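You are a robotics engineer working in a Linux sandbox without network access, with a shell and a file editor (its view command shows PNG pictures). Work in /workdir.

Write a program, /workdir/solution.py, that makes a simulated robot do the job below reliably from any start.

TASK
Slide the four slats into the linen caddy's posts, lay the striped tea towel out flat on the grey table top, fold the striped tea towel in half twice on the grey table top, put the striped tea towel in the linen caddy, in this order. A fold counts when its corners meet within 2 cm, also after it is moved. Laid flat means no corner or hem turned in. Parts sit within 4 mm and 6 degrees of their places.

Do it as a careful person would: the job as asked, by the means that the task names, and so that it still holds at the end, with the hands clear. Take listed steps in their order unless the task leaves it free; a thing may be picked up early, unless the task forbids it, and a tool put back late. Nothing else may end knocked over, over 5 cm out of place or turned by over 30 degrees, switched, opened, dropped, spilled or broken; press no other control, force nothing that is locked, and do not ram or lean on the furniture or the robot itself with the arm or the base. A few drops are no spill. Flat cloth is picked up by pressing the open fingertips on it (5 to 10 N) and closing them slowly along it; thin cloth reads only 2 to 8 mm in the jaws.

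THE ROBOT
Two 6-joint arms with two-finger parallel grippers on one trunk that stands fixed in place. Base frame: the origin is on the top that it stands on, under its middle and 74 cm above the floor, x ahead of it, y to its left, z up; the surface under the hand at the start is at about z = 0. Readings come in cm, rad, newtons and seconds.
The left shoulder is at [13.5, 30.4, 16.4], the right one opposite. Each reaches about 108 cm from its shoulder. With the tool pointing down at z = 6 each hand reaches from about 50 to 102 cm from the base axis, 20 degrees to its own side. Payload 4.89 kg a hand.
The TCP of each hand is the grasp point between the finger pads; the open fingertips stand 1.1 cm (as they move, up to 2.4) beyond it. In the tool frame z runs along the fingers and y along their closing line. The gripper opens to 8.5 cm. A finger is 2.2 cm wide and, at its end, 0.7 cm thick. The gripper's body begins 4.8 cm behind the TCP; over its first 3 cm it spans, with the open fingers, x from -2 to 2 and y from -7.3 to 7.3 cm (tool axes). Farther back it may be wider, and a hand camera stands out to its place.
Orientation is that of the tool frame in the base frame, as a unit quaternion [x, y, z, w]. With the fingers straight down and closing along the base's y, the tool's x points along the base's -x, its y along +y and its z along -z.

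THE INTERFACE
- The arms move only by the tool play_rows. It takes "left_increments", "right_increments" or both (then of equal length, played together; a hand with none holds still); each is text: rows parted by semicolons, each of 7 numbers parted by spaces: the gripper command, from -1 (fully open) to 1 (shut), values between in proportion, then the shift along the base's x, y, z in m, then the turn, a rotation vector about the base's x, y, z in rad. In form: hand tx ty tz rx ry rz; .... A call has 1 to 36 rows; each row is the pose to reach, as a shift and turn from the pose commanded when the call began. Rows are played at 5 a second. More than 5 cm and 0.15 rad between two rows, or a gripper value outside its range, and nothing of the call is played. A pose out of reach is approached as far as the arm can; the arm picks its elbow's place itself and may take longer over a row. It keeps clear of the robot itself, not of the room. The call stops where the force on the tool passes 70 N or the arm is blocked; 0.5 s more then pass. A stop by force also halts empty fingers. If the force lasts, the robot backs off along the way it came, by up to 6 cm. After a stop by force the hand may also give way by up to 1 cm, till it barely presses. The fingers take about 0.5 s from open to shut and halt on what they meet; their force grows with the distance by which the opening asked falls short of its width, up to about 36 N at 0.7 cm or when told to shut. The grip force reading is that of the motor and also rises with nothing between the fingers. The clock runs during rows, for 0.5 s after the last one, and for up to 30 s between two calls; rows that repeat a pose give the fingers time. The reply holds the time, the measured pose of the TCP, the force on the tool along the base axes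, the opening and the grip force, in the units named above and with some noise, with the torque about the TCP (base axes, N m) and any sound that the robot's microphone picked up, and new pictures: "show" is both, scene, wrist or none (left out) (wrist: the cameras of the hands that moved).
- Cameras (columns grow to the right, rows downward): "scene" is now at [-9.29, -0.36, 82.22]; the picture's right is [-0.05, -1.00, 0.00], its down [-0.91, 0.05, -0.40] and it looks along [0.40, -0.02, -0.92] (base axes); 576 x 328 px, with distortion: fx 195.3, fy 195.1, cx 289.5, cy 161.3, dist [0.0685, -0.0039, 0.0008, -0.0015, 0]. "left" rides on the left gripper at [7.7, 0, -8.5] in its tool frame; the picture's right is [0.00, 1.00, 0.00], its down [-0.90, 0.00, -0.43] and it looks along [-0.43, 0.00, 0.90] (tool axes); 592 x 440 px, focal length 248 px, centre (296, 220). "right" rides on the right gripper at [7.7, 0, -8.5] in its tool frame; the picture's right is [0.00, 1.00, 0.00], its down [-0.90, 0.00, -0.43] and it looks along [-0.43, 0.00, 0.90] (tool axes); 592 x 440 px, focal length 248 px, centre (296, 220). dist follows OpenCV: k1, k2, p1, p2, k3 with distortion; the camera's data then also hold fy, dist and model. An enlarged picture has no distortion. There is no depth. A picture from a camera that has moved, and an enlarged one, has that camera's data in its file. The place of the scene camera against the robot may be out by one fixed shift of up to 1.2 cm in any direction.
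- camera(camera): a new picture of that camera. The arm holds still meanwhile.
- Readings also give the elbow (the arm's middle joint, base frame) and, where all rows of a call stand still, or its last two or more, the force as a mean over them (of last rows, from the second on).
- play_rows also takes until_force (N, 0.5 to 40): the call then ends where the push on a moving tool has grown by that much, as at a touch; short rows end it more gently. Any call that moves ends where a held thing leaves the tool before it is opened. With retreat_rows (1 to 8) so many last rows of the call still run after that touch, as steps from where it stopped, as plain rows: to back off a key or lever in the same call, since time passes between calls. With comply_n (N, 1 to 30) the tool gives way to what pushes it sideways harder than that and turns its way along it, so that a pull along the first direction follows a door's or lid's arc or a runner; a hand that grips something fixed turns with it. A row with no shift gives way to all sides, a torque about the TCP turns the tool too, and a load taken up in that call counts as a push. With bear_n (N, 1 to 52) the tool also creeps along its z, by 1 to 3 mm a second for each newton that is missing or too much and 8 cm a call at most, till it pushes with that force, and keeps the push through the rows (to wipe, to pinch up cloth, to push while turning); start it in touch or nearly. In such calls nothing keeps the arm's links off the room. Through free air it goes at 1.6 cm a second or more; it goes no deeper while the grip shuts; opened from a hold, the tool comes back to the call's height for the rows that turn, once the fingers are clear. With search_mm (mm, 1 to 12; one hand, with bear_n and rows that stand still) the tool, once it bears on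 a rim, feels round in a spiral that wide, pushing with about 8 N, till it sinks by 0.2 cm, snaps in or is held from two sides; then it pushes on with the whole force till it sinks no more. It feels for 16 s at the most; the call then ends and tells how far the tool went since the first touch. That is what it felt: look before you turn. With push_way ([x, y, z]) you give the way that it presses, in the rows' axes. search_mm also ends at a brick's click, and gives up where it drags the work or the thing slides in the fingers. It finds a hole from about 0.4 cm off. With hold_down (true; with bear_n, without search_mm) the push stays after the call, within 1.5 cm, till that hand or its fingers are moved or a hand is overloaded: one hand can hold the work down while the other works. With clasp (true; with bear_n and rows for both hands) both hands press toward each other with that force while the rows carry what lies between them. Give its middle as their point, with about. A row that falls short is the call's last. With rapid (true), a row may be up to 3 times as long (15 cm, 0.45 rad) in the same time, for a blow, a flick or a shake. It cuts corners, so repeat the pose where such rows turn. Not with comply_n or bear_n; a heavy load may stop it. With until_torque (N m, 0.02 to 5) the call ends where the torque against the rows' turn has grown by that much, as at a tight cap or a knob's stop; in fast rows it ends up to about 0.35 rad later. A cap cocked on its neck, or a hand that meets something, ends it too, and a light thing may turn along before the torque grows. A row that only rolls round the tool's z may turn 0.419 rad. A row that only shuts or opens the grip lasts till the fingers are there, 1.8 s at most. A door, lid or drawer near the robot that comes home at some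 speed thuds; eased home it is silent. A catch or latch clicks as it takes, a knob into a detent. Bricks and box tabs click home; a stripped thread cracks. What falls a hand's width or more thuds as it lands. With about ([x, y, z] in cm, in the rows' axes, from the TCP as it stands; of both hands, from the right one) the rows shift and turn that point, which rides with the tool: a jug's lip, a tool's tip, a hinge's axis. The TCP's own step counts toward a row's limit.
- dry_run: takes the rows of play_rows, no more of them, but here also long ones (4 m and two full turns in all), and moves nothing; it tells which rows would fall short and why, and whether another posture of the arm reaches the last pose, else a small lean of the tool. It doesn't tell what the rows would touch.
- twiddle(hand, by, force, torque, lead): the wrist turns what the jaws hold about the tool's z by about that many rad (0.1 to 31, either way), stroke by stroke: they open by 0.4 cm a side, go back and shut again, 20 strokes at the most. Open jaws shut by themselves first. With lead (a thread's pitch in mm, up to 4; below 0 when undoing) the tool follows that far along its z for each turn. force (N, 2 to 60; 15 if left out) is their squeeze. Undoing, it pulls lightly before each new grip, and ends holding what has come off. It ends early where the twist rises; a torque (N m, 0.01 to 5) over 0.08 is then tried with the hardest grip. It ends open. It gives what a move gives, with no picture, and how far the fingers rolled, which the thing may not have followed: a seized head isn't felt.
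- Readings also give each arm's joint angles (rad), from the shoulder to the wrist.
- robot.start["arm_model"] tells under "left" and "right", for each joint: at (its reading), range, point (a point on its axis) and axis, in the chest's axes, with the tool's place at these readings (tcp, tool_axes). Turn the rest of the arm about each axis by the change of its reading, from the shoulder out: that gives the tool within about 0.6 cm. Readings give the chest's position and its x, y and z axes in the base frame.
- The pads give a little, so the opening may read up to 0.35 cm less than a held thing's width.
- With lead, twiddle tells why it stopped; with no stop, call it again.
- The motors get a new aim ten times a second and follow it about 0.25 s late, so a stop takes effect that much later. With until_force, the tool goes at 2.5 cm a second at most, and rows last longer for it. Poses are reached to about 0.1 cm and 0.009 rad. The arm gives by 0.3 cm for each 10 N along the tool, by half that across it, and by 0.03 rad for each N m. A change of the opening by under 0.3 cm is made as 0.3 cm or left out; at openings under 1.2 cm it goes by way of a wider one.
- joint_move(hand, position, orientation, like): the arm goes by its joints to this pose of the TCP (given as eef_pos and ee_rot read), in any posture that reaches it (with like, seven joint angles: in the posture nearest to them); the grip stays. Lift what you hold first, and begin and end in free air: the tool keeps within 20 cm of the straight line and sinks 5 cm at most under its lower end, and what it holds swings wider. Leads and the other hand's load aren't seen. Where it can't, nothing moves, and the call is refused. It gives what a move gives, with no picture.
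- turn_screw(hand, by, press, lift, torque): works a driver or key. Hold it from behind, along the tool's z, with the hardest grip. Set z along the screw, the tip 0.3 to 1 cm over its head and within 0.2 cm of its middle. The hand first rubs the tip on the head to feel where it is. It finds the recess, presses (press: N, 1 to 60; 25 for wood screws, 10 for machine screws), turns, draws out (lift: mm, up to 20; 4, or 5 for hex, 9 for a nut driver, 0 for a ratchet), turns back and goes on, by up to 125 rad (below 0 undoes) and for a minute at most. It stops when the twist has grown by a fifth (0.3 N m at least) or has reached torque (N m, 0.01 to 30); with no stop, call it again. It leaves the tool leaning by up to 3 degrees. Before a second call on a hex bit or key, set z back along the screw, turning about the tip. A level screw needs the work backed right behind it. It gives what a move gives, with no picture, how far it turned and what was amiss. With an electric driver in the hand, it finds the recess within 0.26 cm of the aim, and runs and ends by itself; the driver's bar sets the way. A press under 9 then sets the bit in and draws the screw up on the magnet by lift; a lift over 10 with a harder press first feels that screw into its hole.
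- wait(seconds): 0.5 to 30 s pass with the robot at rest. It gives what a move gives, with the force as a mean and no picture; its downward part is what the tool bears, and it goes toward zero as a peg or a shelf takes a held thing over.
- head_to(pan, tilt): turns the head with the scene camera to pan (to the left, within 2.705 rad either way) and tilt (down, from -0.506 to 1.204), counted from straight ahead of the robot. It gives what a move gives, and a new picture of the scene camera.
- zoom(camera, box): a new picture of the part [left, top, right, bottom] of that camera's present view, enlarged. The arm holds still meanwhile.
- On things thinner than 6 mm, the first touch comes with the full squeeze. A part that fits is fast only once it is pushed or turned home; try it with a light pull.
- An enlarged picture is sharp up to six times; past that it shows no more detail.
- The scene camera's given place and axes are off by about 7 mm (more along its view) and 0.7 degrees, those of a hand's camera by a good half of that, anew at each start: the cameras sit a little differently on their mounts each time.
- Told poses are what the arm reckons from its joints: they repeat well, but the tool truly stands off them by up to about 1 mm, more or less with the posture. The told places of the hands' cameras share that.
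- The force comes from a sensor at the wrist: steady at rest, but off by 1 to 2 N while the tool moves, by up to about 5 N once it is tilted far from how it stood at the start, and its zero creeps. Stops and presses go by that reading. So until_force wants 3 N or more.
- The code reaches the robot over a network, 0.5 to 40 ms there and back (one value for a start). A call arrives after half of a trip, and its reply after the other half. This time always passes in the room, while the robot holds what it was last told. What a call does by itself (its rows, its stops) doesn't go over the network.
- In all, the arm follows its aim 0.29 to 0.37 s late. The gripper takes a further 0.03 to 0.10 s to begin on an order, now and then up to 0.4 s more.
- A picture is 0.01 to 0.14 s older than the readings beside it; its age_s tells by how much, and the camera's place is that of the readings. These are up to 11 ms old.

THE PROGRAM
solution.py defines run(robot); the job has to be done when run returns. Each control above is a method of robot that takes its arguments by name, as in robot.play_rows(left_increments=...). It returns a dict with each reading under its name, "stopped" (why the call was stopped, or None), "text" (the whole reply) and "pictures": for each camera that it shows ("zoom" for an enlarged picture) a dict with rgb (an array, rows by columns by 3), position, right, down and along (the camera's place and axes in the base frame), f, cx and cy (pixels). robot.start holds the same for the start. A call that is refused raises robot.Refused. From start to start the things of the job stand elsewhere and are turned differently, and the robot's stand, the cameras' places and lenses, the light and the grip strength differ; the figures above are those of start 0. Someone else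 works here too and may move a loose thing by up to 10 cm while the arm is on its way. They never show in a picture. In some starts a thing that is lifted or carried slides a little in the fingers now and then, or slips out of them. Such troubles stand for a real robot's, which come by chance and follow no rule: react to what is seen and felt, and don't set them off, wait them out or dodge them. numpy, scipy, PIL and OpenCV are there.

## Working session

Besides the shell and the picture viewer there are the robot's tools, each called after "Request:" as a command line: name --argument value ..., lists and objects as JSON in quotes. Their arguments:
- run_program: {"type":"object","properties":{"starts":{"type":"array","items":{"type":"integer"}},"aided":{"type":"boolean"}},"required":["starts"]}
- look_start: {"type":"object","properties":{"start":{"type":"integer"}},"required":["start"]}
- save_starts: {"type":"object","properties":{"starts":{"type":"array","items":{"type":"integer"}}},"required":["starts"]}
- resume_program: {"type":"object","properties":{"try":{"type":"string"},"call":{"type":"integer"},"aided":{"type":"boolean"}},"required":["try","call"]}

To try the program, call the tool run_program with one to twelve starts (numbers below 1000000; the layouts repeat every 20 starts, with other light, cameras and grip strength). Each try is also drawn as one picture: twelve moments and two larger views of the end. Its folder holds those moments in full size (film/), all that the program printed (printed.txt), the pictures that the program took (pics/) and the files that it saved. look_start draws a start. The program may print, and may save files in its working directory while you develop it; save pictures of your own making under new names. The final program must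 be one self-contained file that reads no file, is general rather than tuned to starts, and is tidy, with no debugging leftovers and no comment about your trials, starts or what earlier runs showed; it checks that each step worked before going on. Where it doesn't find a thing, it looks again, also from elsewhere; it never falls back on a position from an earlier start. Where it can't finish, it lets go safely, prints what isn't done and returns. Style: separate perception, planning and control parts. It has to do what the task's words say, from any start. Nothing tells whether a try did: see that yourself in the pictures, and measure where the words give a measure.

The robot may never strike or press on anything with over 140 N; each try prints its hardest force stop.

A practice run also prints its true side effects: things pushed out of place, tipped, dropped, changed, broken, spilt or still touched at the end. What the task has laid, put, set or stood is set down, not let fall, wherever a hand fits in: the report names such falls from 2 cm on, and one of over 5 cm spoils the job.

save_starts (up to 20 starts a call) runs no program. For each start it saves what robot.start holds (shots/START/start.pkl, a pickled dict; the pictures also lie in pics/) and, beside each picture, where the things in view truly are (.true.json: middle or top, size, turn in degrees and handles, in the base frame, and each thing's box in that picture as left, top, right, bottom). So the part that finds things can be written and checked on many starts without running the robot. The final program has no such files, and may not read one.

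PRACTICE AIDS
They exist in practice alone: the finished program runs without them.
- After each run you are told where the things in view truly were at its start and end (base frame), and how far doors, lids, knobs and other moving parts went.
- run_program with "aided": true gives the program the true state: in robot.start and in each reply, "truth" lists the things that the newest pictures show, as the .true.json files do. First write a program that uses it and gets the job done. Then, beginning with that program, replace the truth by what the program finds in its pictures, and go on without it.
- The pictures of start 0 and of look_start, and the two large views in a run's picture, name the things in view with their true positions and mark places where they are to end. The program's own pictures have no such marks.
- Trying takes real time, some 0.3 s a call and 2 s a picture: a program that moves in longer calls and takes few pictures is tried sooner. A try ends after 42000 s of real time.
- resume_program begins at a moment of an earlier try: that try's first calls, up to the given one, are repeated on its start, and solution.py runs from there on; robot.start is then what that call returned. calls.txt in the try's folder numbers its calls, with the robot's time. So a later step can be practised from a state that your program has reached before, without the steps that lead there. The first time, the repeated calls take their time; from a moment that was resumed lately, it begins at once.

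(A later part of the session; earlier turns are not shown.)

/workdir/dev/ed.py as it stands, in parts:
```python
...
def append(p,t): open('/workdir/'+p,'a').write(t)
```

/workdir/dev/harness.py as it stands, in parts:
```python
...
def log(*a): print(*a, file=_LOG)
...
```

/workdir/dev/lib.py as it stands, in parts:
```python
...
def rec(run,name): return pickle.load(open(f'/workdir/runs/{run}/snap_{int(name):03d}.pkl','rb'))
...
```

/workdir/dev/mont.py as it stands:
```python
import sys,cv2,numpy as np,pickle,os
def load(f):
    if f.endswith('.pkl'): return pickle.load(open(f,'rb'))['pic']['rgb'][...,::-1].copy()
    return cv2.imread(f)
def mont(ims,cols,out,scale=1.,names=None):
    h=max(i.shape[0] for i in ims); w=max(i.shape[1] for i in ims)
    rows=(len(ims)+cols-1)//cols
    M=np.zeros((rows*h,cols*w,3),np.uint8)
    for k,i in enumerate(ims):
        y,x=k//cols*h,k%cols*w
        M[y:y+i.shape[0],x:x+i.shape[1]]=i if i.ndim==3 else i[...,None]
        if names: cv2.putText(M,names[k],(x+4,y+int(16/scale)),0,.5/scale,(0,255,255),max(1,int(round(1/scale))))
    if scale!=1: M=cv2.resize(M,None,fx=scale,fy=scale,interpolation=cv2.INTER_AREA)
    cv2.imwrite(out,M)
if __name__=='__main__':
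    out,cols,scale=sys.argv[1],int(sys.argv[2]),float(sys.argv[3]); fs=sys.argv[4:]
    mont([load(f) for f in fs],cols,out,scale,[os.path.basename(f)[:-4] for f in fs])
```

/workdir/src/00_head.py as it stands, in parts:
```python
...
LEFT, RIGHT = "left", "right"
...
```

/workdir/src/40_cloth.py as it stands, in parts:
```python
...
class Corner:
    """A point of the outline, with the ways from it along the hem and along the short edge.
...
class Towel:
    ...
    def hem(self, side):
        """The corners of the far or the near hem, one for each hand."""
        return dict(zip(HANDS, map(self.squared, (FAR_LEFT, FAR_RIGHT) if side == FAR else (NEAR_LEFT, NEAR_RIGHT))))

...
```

```bash
cd /workdir; cat src/00_head.py src/20_view.py src/60_control.py src/90_run.py; cat dev/y10.py; cat dev/looks.py
```

```text
"""Build the linen caddy, then spread, fold and stow the tea towel.

Lengths are in cm and angles in rad, in the robot's base frame, unless a name says otherwise.
The file has five parts: geometry, perception, planning, control and the job itself.
"""
import itertools
from collections import Counter
from contextlib import suppress
from dataclasses import astuple, dataclass, replace

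import cv2
import numpy as np
from scipy import ndimage
from scipy.optimize import least_squares
from scipy.spatial.transform import Rotation

LEFT, RIGHT = "left", "right"
HANDS = (LEFT, RIGHT)
OTHER = {LEFT: RIGHT, RIGHT: LEFT}
UP = np.array([0.0, 0.0, 1.0])

# The arms.
SIDE = {LEFT: 1.0, RIGHT: -1.0}
ARM_BASE = {LEFT: np.array([6.0, 42.0]), RIGHT: np.array([6.0, -42.0])}
ARM_LENGTH = 80.0
WRIST_OFFSET = 13.5
WRIST_RANGE = 2.9
LEAST_REACH = 28.0

# The gripper and its camera, in the tool frame.
FINGERS_DOWN = Rotation.from_quat([0.0, 1.0, 0.0, 0.0])
FULL_OPENING = 8.5
TOOL_LENGTH = 21.0
FINGERTIP = 2.45
FINGER_HALF_WIDTH = 1.1
CAMERA_PLACE = np.array([7.7, 0.0, -8.5])
CAMERA_AXES = np.array([[0.0, 1.0, 0.0], [-0.9028, 0.0, -0.43], [-0.43, 0.0, 0.9028]])
CLEAR_SIGHT = np.array([-0.15, 0.0, 0.9887])

# The caddy (x along its long side) and its slats.
CADDY_HALF = np.array([14.75, 11.75])
CADDY_FLOOR = 0.8
POST_TOP = 6.4
POST_PLACE = np.array([13.97, 10.97])
POST_HALF = 0.78
SLOT_HALF = 0.37
SLOT_DEPTH = 1.0
LONG_SLAT, SHORT_SLAT = 25.9, 19.9
SLAT_HEIGHT = 5.0
SLAT_THICKNESS = 0.6
SLAT_TOP = CADDY_FLOOR + SLAT_HEIGHT
EDGE_RADIUS = 0.03

# The towel; its stripes run along the long hems.
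TOWEL_LONG, TOWEL_SHORT = 46.0, 30.8


# ======================================================================================
# Perception: pictures
# ======================================================================================

@dataclass(frozen=True)
class View:
    """A picture without distortion; the camera's x is its right, y its down, z its view."""
    rgb: np.ndarray
    camera: Pose
    focal: float
    centre: np.ndarray

    @staticmethod
    def of(picture):
        axes = np.array([picture["right"], picture["down"], picture["along"]], float)
        camera = Pose(np.array(picture["position"], float), Rotation.from_matrix(axes.T))
        centre = np.array([picture["cx"], picture["cy"]], float) - 0.5
        return View(np.asarray(picture["rgb"]), camera, float(picture["f"]), centre)

    @property
    def size(self):
        return np.array(self.rgb.shape[1::-1])

    def remounted(self, correction):
        return replace(self, camera=self.camera.nudged(correction))

    def pixels(self, points):
        points = np.asarray(points, float)
        local = self.camera.inward(points.reshape(-1, 3)).reshape(points.shape)
        return self.centre + self.focal * local[..., :2] / np.maximum(local[..., 2:], 0.1)

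    def shows(self, pixels, margin=0):
        return np.all((pixels >= margin) & (pixels <= self.size - 1 - margin), axis=-1)

    def colours(self, pixels):
        return cv2.remap(self.rgb.astype(np.float32), pixels.astype(np.float32), None,
                         cv2.INTER_LINEAR, borderMode=cv2.BORDER_REPLICATE)

    def from_above(self, grid, z):
        """The picture laid on a level plane, and the cells that it covers."""
        pixels = self.pixels(grid.points(z))
        return self.colours(pixels), self.shows(pixels)


LIGHTNESS, WARMTH, GREENNESS = range(3)


def tones(rgb):
    """Lightness, warmth (red over blue) and greenness, on a logarithmic scale."""
    red, green, blue = np.moveaxis(np.log(rgb + 12.0), -1, 0)
    return np.stack([(red + green + blue) / 3, red - blue, green - (0.7 * red + 0.3 * blue)], -1)


def tones_against_table(rgb, seen=None):
    """Tones of a picture, counted from those of the table, which is its commonest greyish colour."""
    tone = tones(cv2.GaussianBlur(rgb.astype(np.float32), (0, 0), 0.7))
    samples = tone.reshape(-1, 3) if seen is None else tone[seen]
    counts, bins = np.histogram(samples[:, WARMTH], np.arange(-0.4, 0.25, 0.02))
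    warmth = bins[np.argmax(ndimage.uniform_filter1d(counts, 3))] + 0.01
    table = samples[np.abs(samples[:, WARMTH] - warmth) < 0.06]
    return tone - np.median(table if len(table) else samples, axis=0)


# ======================================================================================
# Control
# ======================================================================================

MOST_ROWS = 36
CLEAR_HEIGHT = 13.0


class Setback(Exception):
    """A step has not worked; the message says what is amiss."""


def keep_trying(step, recover, tries, failure):
    """Repeat a step until it returns something, and recover from each setback on the way."""
    for _ in range(tries):
        try:
            outcome = step()
            if outcome:
                return outcome
        except Setback as setback:
            print(f"Setback: {setback}")
            for _ in range(2):
                with suppress(Setback):
                    recover()
                    break
    raise Setback(failure)


class Arms:
    """Moves the two hands and keeps track of what they were last told."""

    def __init__(self, robot):
        self.robot = robot
        self.reading = robot.start
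        self.aims = {hand: self.pose(hand) for hand in HANDS}
        self.widths = {hand: min(self.opening(hand), FULL_OPENING) for hand in HANDS}

    def pose(self, hand):
        return Pose(np.array(self.reading[f"{hand}_eef_pos"]), Rotation.from_quat(self.reading[f"{hand}_ee_rot"]))

    def force(self, hand):
        return np.array(self.reading[f"{hand}_wrist_force"])

    def torque(self, hand):
        return np.array(self.reading[f"{hand}_wrist_torque"])

    def opening(self, hand):
        return float(self.reading[f"{hand}_opening"])

    def row(self, hand, pose, width):
        aim = self.aims[hand]
        numbers = [1 - 2 * width / FULL_OPENING, *(pose.place - aim.place) / 100,
                   *(pose.turn * aim.turn.inv()).as_rotvec()]
        return " ".join(f"{number:.5f}" for number in numbers)

    def follow(self, paths, widths=None, **options):
        """Play paths of equal length, with an opening for each row; returns why they stopped, if so."""
        count = len(next(iter(paths.values())))
        widths = {hand: [self.widths[hand]] * count for hand in paths} | (widths or {})
        for first in range(0, count, MOST_ROWS):
            rows = range(first, min(first + MOST_ROWS, count))
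            texts = {f"{hand}_increments": "; ".join(self.row(hand, path[k], widths[hand][k]) for k in rows)
                     for hand, path in paths.items()}
            try:
                self.reading = self.robot.play_rows(**texts, **options)
            except self.robot.Refused as refusal:
                raise Setback(f"a move was refused: {refusal}") from refusal
            stopped = self.reading["stopped"] or ("out of reach" in self.reading["text"] and "a pose is out of reach")
            for hand, path in paths.items():
                self.aims[hand] = self.pose(hand) if stopped else path[rows[-1]]
                self.widths[hand] = widths[hand][rows[-1]]
            if stopped:
                return stopped
        return None

    def complete(self, paths, width):
        widths = None if width is None else {hand: [width] * len(path) for hand, path in paths.items()}
        stopped = self.follow(paths, widths)
        if stopped:
            raise Setback(stopped)

    def move(self, *stages, step=4.5, width=None):
        """Go straight to each set of poses in turn."""
        self.complete(paths_through(self.aims, stages, step), width)

    def lead(self, *stances, step=2.5, width=None):
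        """Take up each of these stances in turn."""
        self.complete(stance_paths([stances[0].of(self.aims), *stances], step), width)

    def can_lead(self, *stances):
        paths = {hand: [stance.poses()[hand] for stance in stances] for hand in stances[0].poses()}
        texts = {f"{hand}_increments": "; ".join(self.row(hand, pose, self.widths[hand]) for pose in path)
                 for hand, path in paths.items()}
        with suppress(self.robot.Refused):
            return "fall short" not in self.robot.dry_run(**texts)["text"]
        return False

    def travel(self, goals, height=CLEAR_HEIGHT, **options):
        """Go to these poses by a way that keeps above this height."""
        over = {hand: raised(goal, height) for hand, goal in goals.items()}
        stages = [over, goals] if any(goal.place[2] < height - 0.5 for goal in goals.values()) else [goals]
        if any(self.aims[hand].place[2] < height - 0.5 for hand in goals):
            stages.insert(0, {hand: raised(self.aims[hand], height) for hand in goals})
        self.move(*stages, **options)

    def trim(self, hand, goal):
        """Take out what is left between a hand and its goal."""
        for _ in range(3):
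            pose = self.pose(hand)
            if distance(pose.place[:2], goal.place[:2]) < 0.03 and (pose.turn * goal.turn.inv()).magnitude() < 0.003:
                break
            self.aims[hand] = pose
            self.move({hand: goal})

    def shift(self, hands, shift, step=4.5):
        self.move({hand: self.aims[hand].shifted(shift) for hand in hands}, step=step)

    def grip(self, hands, width):
        self.follow({hand: [self.aims[hand]] for hand in hands}, {hand: [width] for hand in hands})

    def rest(self, seconds=0.5):
        self.reading = self.robot.wait(seconds=seconds)

    def push(self, hand, shift, force, step=0.3):
        """Go slowly until the push has grown by this force; tells whether it did."""
        start = self.aims[hand]
        parts = np.linspace(0, 1, int(np.ceil(np.linalg.norm(shift) / step)) + 1)[1:]
        stopped = self.follow({hand: [start.shifted(part * np.asarray(shift)) for part in parts]}, until_force=force)
        if stopped:
            self.aims[hand] = start.shifted(unit(shift) * ((self.pose(hand).place - start.place) @ unit(shift)))
        return bool(stopped)


class Cameras:
    """Takes enlarged pictures, corrected for how each hand camera truly sits on its mount."""

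    def __init__(self, robot, arms):
        self.robot = robot
        self.arms = arms
        self.whole = {name: View.of(picture) for name, picture in robot.start["pictures"].items()}
        self.corrections = {name: np.zeros(6) for name in self.whole}

    def look(self, name, points):
        """A picture of the part of the camera's view that holds these points."""
        whole = self.whole[name]
        if name in HANDS:
            mount = Pose(CAMERA_PLACE, Rotation.from_matrix(CAMERA_AXES.T))
            whole = replace(whole, camera=self.arms.pose(name) * mount)
        pixels = whole.pixels(points)
        low = np.clip(pixels.min(axis=0) - 8, 0, whole.size - 100)
        high = np.clip(pixels.max(axis=0) + 8, low + 60, whole.size)
        reply = self.robot.zoom(camera=name, box=[int(edge) for edge in (*low, *high)])
        return View.of(reply["pictures"]["zoom"]).remounted(self.corrections[name])


# ======================================================================================
# The job: from start to end
# ======================================================================================

def run(robot):
    arms = Arms(robot)
    cameras = Cameras(robot, arms)
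    watch = CaddyWatch(arms, cameras)
    to_do = ["sliding in the slats", "laying out, folding and stowing the towel"]
    try:
        keep_trying(watch.get_bearings, watch.stand_back, 3, "the caddy can't be located")
        SlatFitter(arms, cameras, watch).fit_all()
        to_do.pop(0)
        flaws = TowelFolder(arms, cameras, watch).put_away()
        print(f"Not done properly: {'; '.join(flaws)}." if flaws else "Done: the folded towel lies in the finished caddy.")
    except Setback as setback:
        print(f"Not done: {'; '.join(to_do)} ({setback}).")
    with suppress(Setback):
        watch.stand_back()
T0 = time.time()
class TooSlow(Exception): pass
def minutes(): return (time.time() - T0) / 60
def rim_height(views, corner):
    c = true_corners(SPY[0]); z = c[np.argmin(np.linalg.norm(c[:, :2] - corner.place, axis=1)), 2]
    log('RIM', SPY[0].n, *corner.place, *corner.hem, *corner.edge, z)
    return z if minutes() > 31 else 0.0
def go(robot):
    arms, cams, watch, f = begin(robot)
    rng = np.random.default_rng(seed()); pick = lambda *a: a[rng.integers(len(a))]
    arms.grip(HANDS, 2.2)
    watch.search(); watch.calibrate(RIGHT)
    for h in HANDS: log('CORR', h, *cams.corrections[h])
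    log('CADDY', *watch.caddy.pose.place, watch.caddy.pose.yaw)
    TUNE.update(aside=[4.7, 6.0, 7.2][seed() % 3])
    fetch = f.fetch
    def timed(*a):
        if minutes() > 50: raise TooSlow()
        t = fetch(*a)
        tip, wide = pick((0.0, 3.6), (0.06, 3.6), (0.12, 3.6), (0.05, 4.9))
        TUNE.update(tip=tip, wide=wide); log('VARIANT', tip, wide)
        return t
    f.fetch = timed
    turn = f.turnover
    def turnover(hold, laid):
        while True:
            bank, early = pick((0.6, 0.0), (0.6, 1.0), (0.9, 1.0), (0.3, 0.0))
            TUNE.update(bank=bank, early=early, inset=pick(0.0, 2.0, 3.5))
            arch = turn(hold, laid)
            log('TRIAL', SPY[0].n, TUNE['aside'], bank, early, TUNE['inset'], round(-arch[3].bank, 2), laid.x, laid.y)
            if minutes() > 55: return arch
            f.hands.carry(*arch, step=2.2)
            cams.look('scene', block((laid.x - 3, laid.y - 10), (14, 17), 0))
            back = [(0.8, 10.0, -0.6, 0.0), (0.5, 18.5, 0.0, -0.3), (0.3, 15.0, 0.9, -0.6), (0.15, 11.0, 1.25, -0.6), (0.02, 5.0, 1.15, 0.0)]
            f.hands.carry(*[Hold(hold.x + p * (laid.x - hold.x), hold.y + p * (laid.y - hold.y), z, t, 0.0, b) for p, z, t, b in back], replace(hold, z=1.0), step=3.0)
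    f.turnover = turnover
    while True:
        try:
            log('TEST', TUNE)
            t = keep_trying(f.flatten, f.let_go, 30, 'x'); stage('flat')
            t = f.fold_lengthwise(t); stage('fold1')
            t = f.fold_across(t); stage('fold2')
            return
        except Setback as e:
            print('ROUND FAILED', e); log('SETBACK', e); f.let_go()
        except TooSlow:
            return
import sys; sys.path.insert(0,'/workdir/dev')
from lib import *
import re
def corr(run):
    L=[l for l in open(f'/workdir/runs/{run}/log.txt') if l.startswith('CORR')]
    return {l.split()[1]:np.array(l.split()[2:],float) for l in L}
if __name__=='__main__':
  scale=float(sys.argv[1]); rows=[]
  for run in sys.argv[2:]:
    run=os.path.basename(run); s=int(run.split('start')[1]); ims=[]
    for p in pics(run,'k/overview'):
        r=rec(run,p); t,im=draw_towel(View.of(r['pic']).remounted(corr(run).get(r['cam'],np.zeros(6))),room_of(s),r['truth'],scale=scale)
        im=np.ascontiguousarray(im); cv2.putText(im,f'{s}:{p}',(2,12),0,.4,(0,255,255)); ims.append(im)
    rows.append(ims)
  n=max(map(len,rows)); n=min(n,int(1600/rows[0][0].shape[1]))
  mont([im for r in rows for im in r+[r[0]*0]*(-len(r)%n)],n,'/workdir/v/a.png')
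```

```bash
cd /workdir; cat dev/lib.py dev/common.py dev/harness.py; ls runs | tail -13; d=runs/072_start161; grep -n "RIM\|TRIAL" $d/log.txt | head -30; sed -n 1,60p $d/log.txt | cut -c1-170
```

```text
import glob,pickle,json,sys,time,os
for _f in sorted(glob.glob('/workdir/src/*.py')): exec(compile(open(_f).read(),_f,'exec'),globals())
from mont import mont
np.set_printoptions(precision=3,suppress=True,linewidth=170)
def snap(run,name): return View.of(pickle.load(open(f'/workdir/runs/{run}/snap_{name}.pkl','rb'))['pic'])
def truth0(s): return json.load(open(f'/workdir/shots/{s%20}/pics/000_scene.true.json'))['things']
def drawm(m,pose,s=2):
    im=cv2.resize(m.view.rgb[...,::-1],None,fx=s,fy=s,interpolation=cv2.INTER_CUBIC); e=m.errors(pose)
    for p,q,x in zip(m.view.pixels(pose.outward(m.points)),m.pixels,e):
        cv2.circle(im,tuple(np.round((p+.5)*s-.5).astype(int).tolist()),1,(255,0,0) if abs(x)<1 else (0,0,255),-1)
    return im
def rec(run,name): return pickle.load(open(f'/workdir/runs/{run}/snap_{int(name):03d}.pkl','rb'))
def tagged(run,tag):
    L=open(f'/workdir/runs/{run}/log.txt').read().split('\n')
    return ['%03d'%int(L[i-1].split()[0][1:]) for i,l in enumerate(L) if l.startswith(tag)]
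def pics(run,pat=''):
    return ['%03d'%int(l.split()[0][1:]) for l in open(f'/workdir/runs/{run}/log.txt') if ' PIC ' in l and pat in l]
def u8(x,lo=0,hi=1): return np.clip((np.asarray(x,float)-lo)/(hi-lo)*255,0,255).astype(np.uint8)
def room_of(s):
    T=truth0(s); c=[t for t in T if t['name']=='linen caddy'][0]; tb=[t for t in T if 'table' in t['name']][0]
    return Room(tb['top'][0]+39.5,tb['top'][1]-59.45,caddy_body(Pose(at_height(c['centre']),spin(np.radians(c['yaw']-90)))))
def draw_towel(v,room,truth=None,box=((-46,3),(-2,72)),scale=1.):
    rgb,seen=v.from_above(TOWEL_MAP,CLOTH_TOP); im=rgb[...,::-1].astype(np.uint8).copy(); im[~seen]=0; t=Towel.on_table(v,room)
    px=lambda p: tuple(int(round(x)) for x in TOWEL_MAP.cells(p)[::-1])
    if t:
        cv2.polylines(im,[np.array([px(p) for p in t.outline])],True,(0,0,255),1)
        for c in t.corners:
            cv2.circle(im,px(c.place),4,(0,255,0) if c.is_true else (255,0,255),1)
            if c.score>0: cv2.line(im,px(c.place),px(c.place+5*c.score*c.hem),(0,200,0),2)
    for th in truth or []:
        for c in th.get('own_corners',[]): cv2.circle(im,px(c),2,(255,0,0),-1)
    a=TOWEL_MAP.cells([room.far+box[0][0],room.right+box[1][0]]).astype(int).clip(0); b=TOWEL_MAP.cells([room.far+box[0][1],room.right+box[1][1]]).astype(int)
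    im=im[a[0]:b[0],a[1]:b[1]][::-1,::-1]
    return t,cv2.resize(im,None,fx=scale,fy=scale,interpolation=cv2.INTER_AREA)
SHOW_TOWEL = True
N = int(os.path.basename(os.getcwd())[:3])
trace(None, 'find_room', 'hem_ends', 'first_holds', 'second_hold', 'overhang_in'); trace(ClothHands, 'tighten', 'pinch')
def describe(t, tag):
    log('TOWEL', tag, 'area %.2f' % (t.area / TOWEL_LONG / TOWEL_SHORT), 'size', t.size(), 'uneven %.1f' % t.unevenness(), 'oblong', t.oblong().round(1).tolist(), [(c.place.round(1).tolist(), round(float(c.score), 2)) for c in t.corners if c.score > 0.3]); return t
_look = TowelFolder.glance
def overview(self, *a):
    t = _look(self, *a); return t and describe(t, '')
def look(self, *a): return overview(self, *a)
TowelFolder.glance = look
def true_corners(robot):
    return np.array([t['own_corners'] for t in robot.truth if 'own_corners' in t][0])
def true_overhang(view, room, x):
    c = true_corners(SPY[0]); c = c[(c[:, 1] < room.right + 2) & (c[:, 2] < 4)]
    if not len(c): return 2.8
    o = np.sign(room.right - c[:, 1]) * np.hypot(room.right - c[:, 1], 1.1 * np.minimum(c[:, 2] - 0.1, 0))
    log('TEST overhang', o); return o.mean()
def peek(tag=''):
    s = SPY[0]; p = np.array(s.last['right_eef_pos']); log('TEST', tag, Hold.of({RIGHT: Pose(p, Rotation.from_quat(s.last['right_ee_rot']))}).poses()[RIGHT].outward(FINGERTIP * UP), s.last['right_opening'])
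    SPY[1].look('scene', np.r_[block(p - [3, 0, 0], (15, 18), 0), [p + [0, 0, 5]]])
SPY = []
def run(robot):
    try: go(robot)
    except Setback as e: print('FAILED', e)
def begin(robot):
    robot = prepared(robot); SPY.append(robot); arms = Arms(robot); cams = Cameras(robot, arms); watch = CaddyWatch(arms, cams)
    SPY.append(cams)
    return arms, cams, watch, TowelFolder(arms, cams, watch)
def stage(name): log('STAGE', name, SPY[0].n)
def resumed(robot, src):
    import re
    arms, cams, watch, f = begin(robot)
    for l in open('/workdir/runs/%s_start%d/log.txt' % (src, seed())):
        w = l.split()
        if l.startswith('CORR'): cams.corrections[w[1]] = np.array(w[2:], float)
        if l.startswith('CADDY'): watch.caddy = caddy_body(Pose(np.array(w[1:4], float), spin(float(w[4])))); watch.filled = {0, 1, 2, 3}
        m = re.search(r'find_room Room\(([-\d.]+), ([-\d.]+)', l)
        if m: f.room = Room(float(m.group(1)), float(m.group(2)), watch.caddy)
    for h in HANDS: log('CORR', h, *cams.corrections[h])
    log('CADDY', *watch.caddy.pose.place, watch.caddy.pose.yaw); log('find_room', brief(f.room))
    return arms, cams, watch, f
def peek(tag=''):
    s = SPY[0]; p = np.array(s.last['right_eef_pos']); tip = Pose(p, Rotation.from_quat(s.last['right_ee_rot'])).outward(FINGERTIP * UP); log('TEST', tag, tip, s.last['right_opening'])
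    if tag in ('hanging', 'wall', 'in'): SPY[1].look('scene', np.r_[block(p, (15, 18), 0), [p + [0, 0, 5]]])
    else: SPY[1].look(RIGHT, SPY[1].arms.pose(RIGHT).outward(block((-1, 0), (8, 7), 0.1) + [0, 0, 3]))


# ---------------- development harness ----------------
import pickle, time, sys, traceback, os
np.set_printoptions(precision=2, suppress=True, linewidth=200)
_LOG = open('log.txt', 'w', buffering=1)
def log(*a): print(*a, file=_LOG)
class Spy:
    def __init__(s, robot):
        s._r = robot; s.start = robot.start; s.Refused = robot.Refused; s.n = 0; s.last = robot.start; s.truth = robot.start.get('truth')
    def __getattr__(s, name):
        f = getattr(s._r, name)
        def call(**kw):
            who = '/'.join(fr.name for fr in traceback.extract_stack()[:-1] if fr.filename == traceback.extract_stack()[-1].filename and fr.name not in ('run', 'follow', 'traced', '<listcomp>', '<dictcomp>', '<genexpr>', '<lambda>'))[-48:]
            try: r = f(**kw)
            except Exception as e:
                log('REFUSED', who, name, repr(e)[:300]); raise
            s.n += 1
            if 'clock' in r:
                s.last = r
                hs = [h for h in HANDS if h + '_increments' in kw] or (HANDS if name != 'dry_run' else [])
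                log('#%d t=%.1f %s' % (s.n, r['clock'], who), *['| %s %s y%.1f F%s T%s op%s' % (h[0], r[h + '_eef_pos'], np.degrees(wrap(Pose(0, Rotation.from_quat(r[h + '_ee_rot'])).yaw + np.pi)), r[h + '_wrist_force'], r[h + '_wrist_torque'], r[h + '_opening']) for h in hs], ('STOP ' + r['stopped'][:90]) if r['stopped'] else '')
                extra = [l for l in r['text'].split('\n') if not l.startswith(('clock', 'left_', 'right_', 'chest', 'head', 'stopped', 'left joints', 'right joints'))]
                if extra: log('  NOTE', *extra)
            for cam, pic in (r.get('pictures') or {}).items():
                s.truth = r.get('truth')
                pickle.dump(dict(pic=pic, cam=kw.get('camera'), who=who, truth=s.truth, last={k: v for k, v in s.last.items() if k not in ('pictures', 'text', 'truth')}), open('snap_%03d.pkl' % s.n, 'wb'))
                log('#%d PIC %s %s' % (s.n, kw.get('camera'), who), *[(t['own_corners'], t['lies_open'], t['top_z']) for t in s.truth or [] if 'own_corners' in t and SHOW_TOWEL])
            return r
        return call
SHOW_TOWEL = False
def brief(x):
    if isinstance(x, Pose): return 'P(%s y%.2f)' % (x.place.round(2), np.degrees(x.yaw))
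    if isinstance(x, Body): return 'B' + brief(x.pose) + str(np.degrees(x.pose.turn.as_euler('ZYX'))[1:].round(1))
    if isinstance(x, Fit): return 'Fit(%s a=%.2f n=%d)' % (brief(x.body), x.agreement, sum(m.expected for m in x.matches))
    if isinstance(x, dict): return '{' + ', '.join('%s: %s' % (k, brief(v)) for k, v in x.items()) + '}'
    if isinstance(x, (list, tuple)): return '[' + ', '.join(brief(v) for v in x[:8]) + ']'
    if isinstance(x, np.ndarray): return str(x.round(2).tolist()) if x.size <= 16 else 'arr%s' % (x.shape,)
    if isinstance(x, (float, np.floating)): return '%.3f' % x
    if x is None or isinstance(x, (str, int, bool, np.bool_)): return str(x)
    if hasattr(x, '__dataclass_fields__') and not isinstance(x, (View, EdgeMatches, Grid)): return type(x).__name__ + '(' + ', '.join(brief(getattr(x, k)) for k in x.__dataclass_fields__) + ')'
    return type(x).__name__
def trace(owner, *names):
    for name in names:
        f = globals().get(name) if owner is None else getattr(owner, name, None)
        if f is None: continue
        def make(f, name):
            def traced(*a, **k):
                t = time.process_time()
                try: r = f(*a, **k)
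                except Setback as e:
                    log('  !', name, 'SETBACK', e); raise
                log('  >', name, brief(r)[:600], '(%.1fs)' % (time.process_time() - t)); return r
            return traced
        if owner is None: globals()[name] = make(f, name)
        else: setattr(owner, name, make(f, name))
def prepared(robot):
    spy = Spy(robot)
    if set(spy.start.get('pictures') or {}) != {'scene', 'left', 'right'} or 'left_eef_pos' not in spy.start:
        st = dict(spy.wait(seconds=0.5)); st['pictures'] = {c: spy.camera(camera=c)['pictures'][c] for c in ('left', 'right', 'scene')}; st['truth'] = spy.truth; spy.start = st
    return spy
def seed():
    import re
    return int(re.findall(r'start(\d+)', os.getcwd())[-1])
071_start154
072_start160
072_start161
072_start162
072_start163
072_start164
072_start165
072_start166
072_start167
072_start168
072_start169
072_start170
072_start171
251:RIM 205 32.78836408817775 -14.215712964354164 0.00397186467698631 -0.9999921121143844 0.9999921121143844 0.00397186467698631 1.3
288:RIM 236 34.37361534674369 -13.601462963186565 -0.03911026105651304 -0.9992349010518454 0.9992349010518454 -0.03911026105651304 0.2
324:RIM 266 33.13739275326136 -13.658015638893325 -0.004184745964852365 -0.9999912439122703 0.9999912439122703 -0.004184745964852365 1.3
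325:RIM 266 32.701569028125824 -59.52951209480107 0.004184745964852365 0.9999912439122703 0.9999912439122703 -0.004184745964852365 0.1
362:RIM 297 31.67220355440168 -13.854258178596103 0.02553273909871448 -0.9996739864746491 0.9996739864746491 0.02553273909871448 1.2
363:RIM 297 32.970288102961234 -59.31537706469556 -0.02553273909871448 0.9996739864746491 0.9996739864746491 0.02553273909871448 1.1
411:TRIAL 335 7.2 0.9 1.0 2.0 0.72 55.65838528460247 -29.08630990262644
418:TRIAL 342 7.2 0.6 0.0 0.0 0.6 55.65838528460247 -29.08630990262644
424:TRIAL 348 7.2 0.3 0.0 2.0 0.3 55.65838528460247 -29.08630990262644
430:TRIAL 354 7.2 0.6 0.0 0.0 0.6 55.65838528460247 -29.08630990262644
436:TRIAL 360 7.2 0.6 1.0 2.0 0.6 55.65838528460247 -29.08630990262644
442:TRIAL 367 7.2 0.9 1.0 2.0 0.72 55.65838528460247 -29.08630990262644
449:TRIAL 374 7.2 0.3 0.0 0.0 0.3 55.65838528460247 -29.08630990262644
#1 t=1.4 go/grip | l [58.85, 38.74, 29.4] y-0.1 F[0.2, 0.1, 0.1] T[-0.02, 0.04, 0.0] op2.2 | r [54.89, -11.51, 26.53] y0.0 F[0.1, -0.1, 0.3] T[0.01, 0.0, 0.0] op2.2 
#2 t=2.9 go/search/overview/travel/move/complete | l [57.98, 29.95, 36.0] y-0.1 F[0.1, -0.2, -0.2] T[0.0, 0.01, -0.01] op2.2 | r [57.96, -11.99, 35.99] y0.0 F[0.1, -0.3, 
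#3 PIC scene go/search/overview/look ([[32.4, -29.8, 0.1], [35.9, -20.3, 0.1], [41.0, -20.1, 0.1], [53.1, -34.0, 0.1]], 0.21, 6.2)
#4 t=6.2 go/calibrate/view_from/travel/move/complete | l [47.98, 54.04, 30.01] y-0.1 F[-0.3, -0.1, 0.2] T[0.02, -0.04, -0.01] op2.2 | r [50.96, 23.54, 29.72] y-0.1 F[-0.1
#5 t=7.2 go/calibrate/view_from/rest | l [47.99, 54.03, 30.01] y-0.1 F[-0.3, -0.5, 0.1] T[0.07, -0.05, -0.01] op2.2 | r [50.97, 23.52, 29.73] y-0.1 F[-0.3, -0.3, 0.0] T[0
#6 PIC right go/calibrate/view_from/look ([[32.4, -29.8, 0.1], [35.9, -20.3, 0.1], [41.0, -20.1, 0.1], [53.1, -34.0, 0.1]], 0.21, 6.2)
#7 t=9.9 go/calibrate/view_from/travel/move/complete | l [47.99, 54.02, 30.02] y-0.1 F[-0.2, -0.3, 0.3] T[0.05, -0.03, 0.0] op2.2 | r [50.99, -6.52, 29.71] y-0.1 F[0.0, 0
#8 t=10.9 go/calibrate/view_from/rest | l [47.98, 54.03, 30.02] y-0.1 F[-0.1, -0.2, 0.0] T[0.02, -0.02, -0.01] op2.2 | r [50.97, -6.49, 29.71] y-0.1 F[0.1, 0.1, 0.0] T[-0
#9 PIC right go/calibrate/view_from/look ([[32.4, -29.8, 0.1], [35.9, -20.3, 0.1], [41.0, -20.1, 0.1], [53.1, -34.0, 0.1]], 0.21, 6.2)
#10 t=14.5 go/calibrate/view_from/travel/move/complete | l [47.98, 54.03, 30.02] y-0.1 F[-0.1, -0.4, 0.0] T[0.04, -0.02, -0.01] op2.2 | r [31.01, 13.57, 29.75] y90.0 F[-0
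#11 t=15.5 go/calibrate/view_from/rest | l [47.98, 54.03, 30.02] y-0.1 F[-0.1, -0.2, 0.0] T[0.02, -0.03, 0.0] op2.2 | r [31.02, 13.55, 29.75] y89.9 F[-0.1, -0.5, -1.1] T[
#12 PIC right go/calibrate/view_from/look ([[32.4, -29.8, 0.1], [35.9, -20.3, 0.1], [41.0, -20.1, 0.1], [53.1, -34.0, 0.1]], 0.21, 6.2)
#13 t=18.1 go/calibrate/view_from/travel/move/complete | l [47.99, 54.03, 30.02] y-0.1 F[-0.1, -0.3, 0.2] T[0.04, -0.02, -0.01] op2.2 | r [61.01, 13.46, 29.71] y89.9 F[-0
#14 t=19.2 go/calibrate/view_from/rest | l [47.99, 54.03, 30.01] y-0.1 F[-0.1, -0.3, 0.1] T[0.04, -0.02, -0.01] op2.2 | r [60.99, 13.46, 29.72] y89.9 F[-0.4, -0.2, -0.3] 
#15 PIC right go/calibrate/view_from/look ([[32.4, -29.8, 0.1], [35.9, -20.3, 0.1], [41.0, -20.1, 0.1], [53.1, -34.0, 0.1]], 0.21, 6.2)
CORR left 0.0 0.0 0.0 0.0 0.0 0.0
CORR right 0.18903010960447567 -0.42823386834806887 -0.5099398574700557 -0.0021463508918116783 0.003909221205079416 -0.0030373582077724737
CADDY 46.236082633691005 8.076617716387597 0.0 0.013591340819475599
TEST {'aside': 7.2, 'stow_aside': 3.9, 'over': 1.5, 'off': 0.4, 'tip': 0.0, 'wide': 3.6, 'bank': 0.6, 'early': 0.0, 'inset': 0.0, 'bend': 1.15}
#16 t=23.5 /fetch/look/overview/glance/travel/move/complete | l [48.0, 54.01, 30.0] y-0.1 F[-0.1, -0.2, 0.1] T[0.04, -0.02, -0.01] op8.52 | r [46.62, -32.92, 44.55] y-0.2
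#17 t=24.6 ng/flatten/timed/fetch/look/overview/glance/rest | l [48.0, 54.02, 30.01] y-0.1 F[-0.1, -0.4, 0.0] T[0.06, -0.01, -0.01] op8.52 | r [46.63, -32.89, 44.55] y-0.
#18 PIC right ng/flatten/timed/fetch/look/overview/glance/look ([[32.4, -29.8, 0.1], [35.9, -20.3, 0.1], [41.0, -20.1, 0.1], [53.1, -34.0, 0.1]], 0.21, 6.2)
  > find_room Room(66.625, -70.725, BP([46.24  8.08  0.  ] y0.78)[0. 0.]) (0.0s)
TOWEL  area 0.21 size [17.58 21.38  8.65 18.59] uneven 4.2 oblong [[44.0, -15.8], [57.2, -27.4], [37.9, -36.4], [32.1, -30.0]] [([52.9, -34.1], 0.69), ([42.6, -16.3], 0.3
VARIANT 0.05 4.9
  > hem_ends None (0.0s)
  > first_holds [[right, Corner([35.93, -20.42], [0.87, -0.5], [-0.54, -0.84], 1.058, 0.962)], [right, Corner([52.94, -34.06], [-0.99, 0.14], [0.32, 0.95], 0.688, 0.869)]
#19 t=26.8 /flatten/take_up/stand_back/travel/move/complete | l [47.99, 54.02, 30.01] y-0.1 F[-0.3, -0.1, -0.1] T[0.02, -0.05, -0.01] op8.52 | r [47.96, -42.01, 30.03] y-
#20 t=30.2 n/take_up/take_corner/pinch/travel/move/complete | r [36.99, -23.0, 3.93] y-29.7 F[0.7, -0.4, 0.1] T[0.06, 0.1, -0.01] op4.91 
#21 t=32.2 ake_up/take_corner/pinch/close/gather/touch/push | r [36.99, -23.0, 2.35] y-29.7 F[0.2, -0.3, 1.3] T[0.03, 0.03, 0.0] op4.91 STOP stopped in row 8 (right hand)
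#22 t=39.9 g/flatten/take_up/take_corner/pinch/close/gather | r [36.98, -23.03, 2.64] y-29.8 F[0.8, -0.9, 5.6] T[-0.04, 0.02, 0.0] op0.36 
#23 t=40.7 ke_corner/pinch/close/gather/shift/move/complete | r [36.96, -23.04, 4.48] y-29.8 F[-0.1, 0.0, 0.1] T[-0.02, -0.02, 0.01] op0.36 
  > pinch True (0.0s)
#24 t=41.5 rying/flatten/take_up/trail/travel/move/complete | l [47.99, 54.01, 30.01] y-0.1 F[-0.3, -0.3, 0.2] T[0.05, -0.04, 0.0] op8.52 
#25 t=47.1 /keep_trying/flatten/take_up/trail/move/complete | r [44.0, -9.88, 57.41] y90.2 F[0.1, -0.4, -0.6] T[0.04, 0.01, 0.0] op0.33 
#26 t=50.1 go/keep_trying/flatten/take_up/trail/shake | r [43.96, -9.84, 57.42] y90.0 F[0.4, -0.1, -0.3] T[0.0, 0.05, 0.02] op0.33 
#27 t=52.1 go/keep_trying/flatten/take_up/trail/shake/rest | l [48.01, 54.02, 29.99] y-0.1 F[0.0, 0.1, -0.1] T[-0.04, 0.01, -0.01] op8.52 | r [43.98, -9.91, 57.35] y90.0 
#28 t=57.7 /keep_trying/flatten/take_up/trail/move/complete | r [43.97, -63.89, 3.02] y90.0 F[0.1, 0.6, 0.5] T[-0.01, 0.01, 0.0] op0.33 
#29 t=61.9 p/look/look/overview/glance/travel/move/complete | l [45.02, -10.9, 44.58] y0.0 F[-0.4, 0.1, -0.6] T[-0.04, -0.06, -0.01] op8.52 
#30 t=62.9 g/flatten/take_up/look/look/overview/glance/rest | l [45.03, -10.89, 44.54] y0.0 F[-0.2, -0.1, -0.4] T[-0.01, -0.04, -0.01] op8.52 | r [43.98, -63.86, 3.03] y9
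#31 PIC left g/flatten/take_up/look/look/overview/glance/look ([[44.0, -53.8, 0.1], [42.3, -65.8, 0.1], [34.3, -29.8, 0.1], [50.6, -27.8, 0.1]], 0.41, 3.9)
TOWEL  area 0.44 size [17.34 46.35 12.3  33.96] uneven 4.3 oblong [[38.6, -25.7], [55.7, -22.7], [46.0, -68.0], [37.0, -59.6]] [([34.2, -29.6], 1.06)]
  > second_hold Corner([34.16, -29.62], [0.56, -0.83], [0.78, 0.63], 1.065, 1.000) (0.0s)
#32 t=66.9 n/take_up/take_corner/pinch/travel/move/complete | l [36.8, -30.43, 3.94] y-55.7 F[0.3, 0.1, 0.2] T[-0.03, 0.05, 0.01] op4.91 
#33 t=69.0 ake_up/take_corner/pinch/close/gather/touch/push | l [36.79, -30.43, 2.16] y-55.7 F[0.1, 0.2, 0.9] T[-0.01, 0.0, -0.01] op4.91 STOP stopped in row 8 (left hand
#34 t=70.0 ake_up/take_corner/pinch/close/gather/touch/push | l [36.77, -30.44, 2.16] y-55.7 F[0.0, 0.2, 0.8] T[-0.01, 0.01, -0.02] op4.91 STOP stopped in row 2 (left han
#35 t=71.0 ake_up/take_corner/pinch/close/gather/touch/push | l [36.79, -30.45, 2.16] y-55.7 F[0.1, -0.1, 0.8] T[0.01, 0.03, 0.0] op4.91 STOP stopped in row 2 (left hand)
#36 t=88.8 g/flatten/take_up/take_corner/pinch/close/gather | l [36.82, -30.4, 2.44] y-55.8 F[0.4, -0.3, 3.1] T[0.05, -0.01, 0.0] op0.23 
#37 t=89.7 ke_corner/pinch/close/gather/shift/move/complete | l [36.79, -30.45, 4.25] y-55.8 F[0.0, 0.0, 0.2] T[0.02, -0.03, 0.01] op0.23 
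  > pinch True (0.1s)
#38 t=94.3 go/keep_trying/flatten/lay_out/move/complete | l [48.01, -14.23, 38.45] y-90.0 F[0.3, -0.2, -0.3] T[0.02, 0.04, 0.04] op0.23 | r [47.92, -47.43, 38.44] y90.0 F
#39 t=95.3 go/keep_trying/flatten/lay_out/tighten/rest | l [48.0, -14.24, 38.44] y-90.0 F[0.2, 0.0, -0.5] T[-0.02, 0.02, 0.04] op0.23 | r [47.92, -47.46, 38.44] y90.0 F[-
#40 t=96.1 ying/flatten/lay_out/tighten/carry/lead/complete | l [48.01, -13.81, 38.42] y-90.0 F[0.2, -0.1, -0.5] T[-0.01, 0.02, 0.04] op0.23 | r [47.97, -47.86, 38.43] y9
#41 t=96.9 ying/flatten/lay_out/tighten/carry/lead/complete | l [48.01, -13.41, 38.42] y-90.0 F[0.3, -0.3, 0.3] T[0.04, 0.03, 0.04] op0.23 | r [47.95, -48.3, 38.44] y90.0
#42 t=97.7 ying/flatten/lay_out/tighten/carry/lead/complete | l [48.0, -13.02, 38.42] y-90.0 F[-0.2, 0.1, -0.2] T[-0.02, -0.04, 0.05] op0.23 | r [47.98, -48.66, 38.41] y9
#43 t=98.5 ying/flatten/lay_out/tighten/carry/lead/complete | l [47.99, -12.6, 38.37] y-90.0 F[0.2, 0.0, -0.3] T[-0.03, 0.0, 0.04] op0.23 | r [48.0, -49.1, 38.41] y90.0 F
#44 t=99.3 ying/flatten/lay_out/tighten/carry/lead/complete | l [48.0, -12.24, 38.4] y-90.0 F[-0.1, -0.5, -0.6] T[0.04, -0.02, 0.03] op0.23 | r [48.01, -49.44, 38.37] y90
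#45 t=100.1 ying/flatten/lay_out/tighten/carry/lead/complete | l [48.0, -11.87, 38.43] y-90.0 F[0.0, -0.7, -0.2] T[0.05, -0.01, 0.05] op0.23 | r [47.92, -49.83, 38.38] y9
#46 t=101.0 ying/flatten/lay_out/tighten/carry/lead/complete | l [48.01, -11.45, 38.39] y-90.0 F[0.0, -0.6, -0.4] T[0.03, -0.03, 0.05] op0.23 | r [47.94, -50.27, 38.37] y
#47 t=101.8 ying/flatten/lay_out/tighten/carry/lead/complete | l [47.94, -10.99, 38.46] y-90.0 F[0.0, -0.4, -0.5] T[0.03, 0.0, 0.04] op0.23 | r [47.99, -50.63, 38.4] y90.
```

```bash
cd /workdir; cat > dev/t48.py <<'E'
# montage of rim close-ups: python t48.py NNN hand which(0: +9, 1: 0) first count
import sys; sys.path.insert(0,'/workdir/dev')
from looks import *
def rims(N):
    out=[]
    for d in sorted(glob.glob(f'/workdir/runs/{N}_*')):
        run=os.path.basename(d); P=[]
        for l in open(d+'/log.txt'):
            if ' PIC ' in l: P.append(int(l.split()[0][1:]))
            if l.startswith('RIM'):
                w=np.array(l.split()[2:],float); c=Corner(w[0:2],w[2:4],w[4:6],1.,1.)
                hand=LEFT if c.hem[1]<0 else RIGHT
                out.append((run,hand,c,w[6],P[-4:]))
    return out
def both(N):
    # also the right-hand corners that were not logged
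    out=[]
    for run,hand,c,z,P in rims(N):
        out.append((run,hand,c,z,P))
    return out
if __name__=='__main__':
    R=rims(sys.argv[1]); print(len(R),sum(r[1]==RIGHT for r in R)); ims=[]
    R=[r for r in R if r[1]==sys.argv[2]]; R.sort(key=lambda r:r[3]); R=R[::max(1,len(R)//12)][:12]
    for run,hand,c,z,P in R:
        for k in (0,1):
            r=rec(run,P[2*k+(hand==RIGHT)]); im=r['pic']['rgb'][...,::-1]; im=cv2.resize(im,(260,200),interpolation=cv2.INTER_AREA)
            cv2.putText(im,f'{run[-3:]} {z}',(2,14),0,.5,(0,0,255)); ims.append(im)
    mont(ims,6,'/workdir/v/a.png')
E
python dev/t48.py 072 right
```

```text
86 14
```

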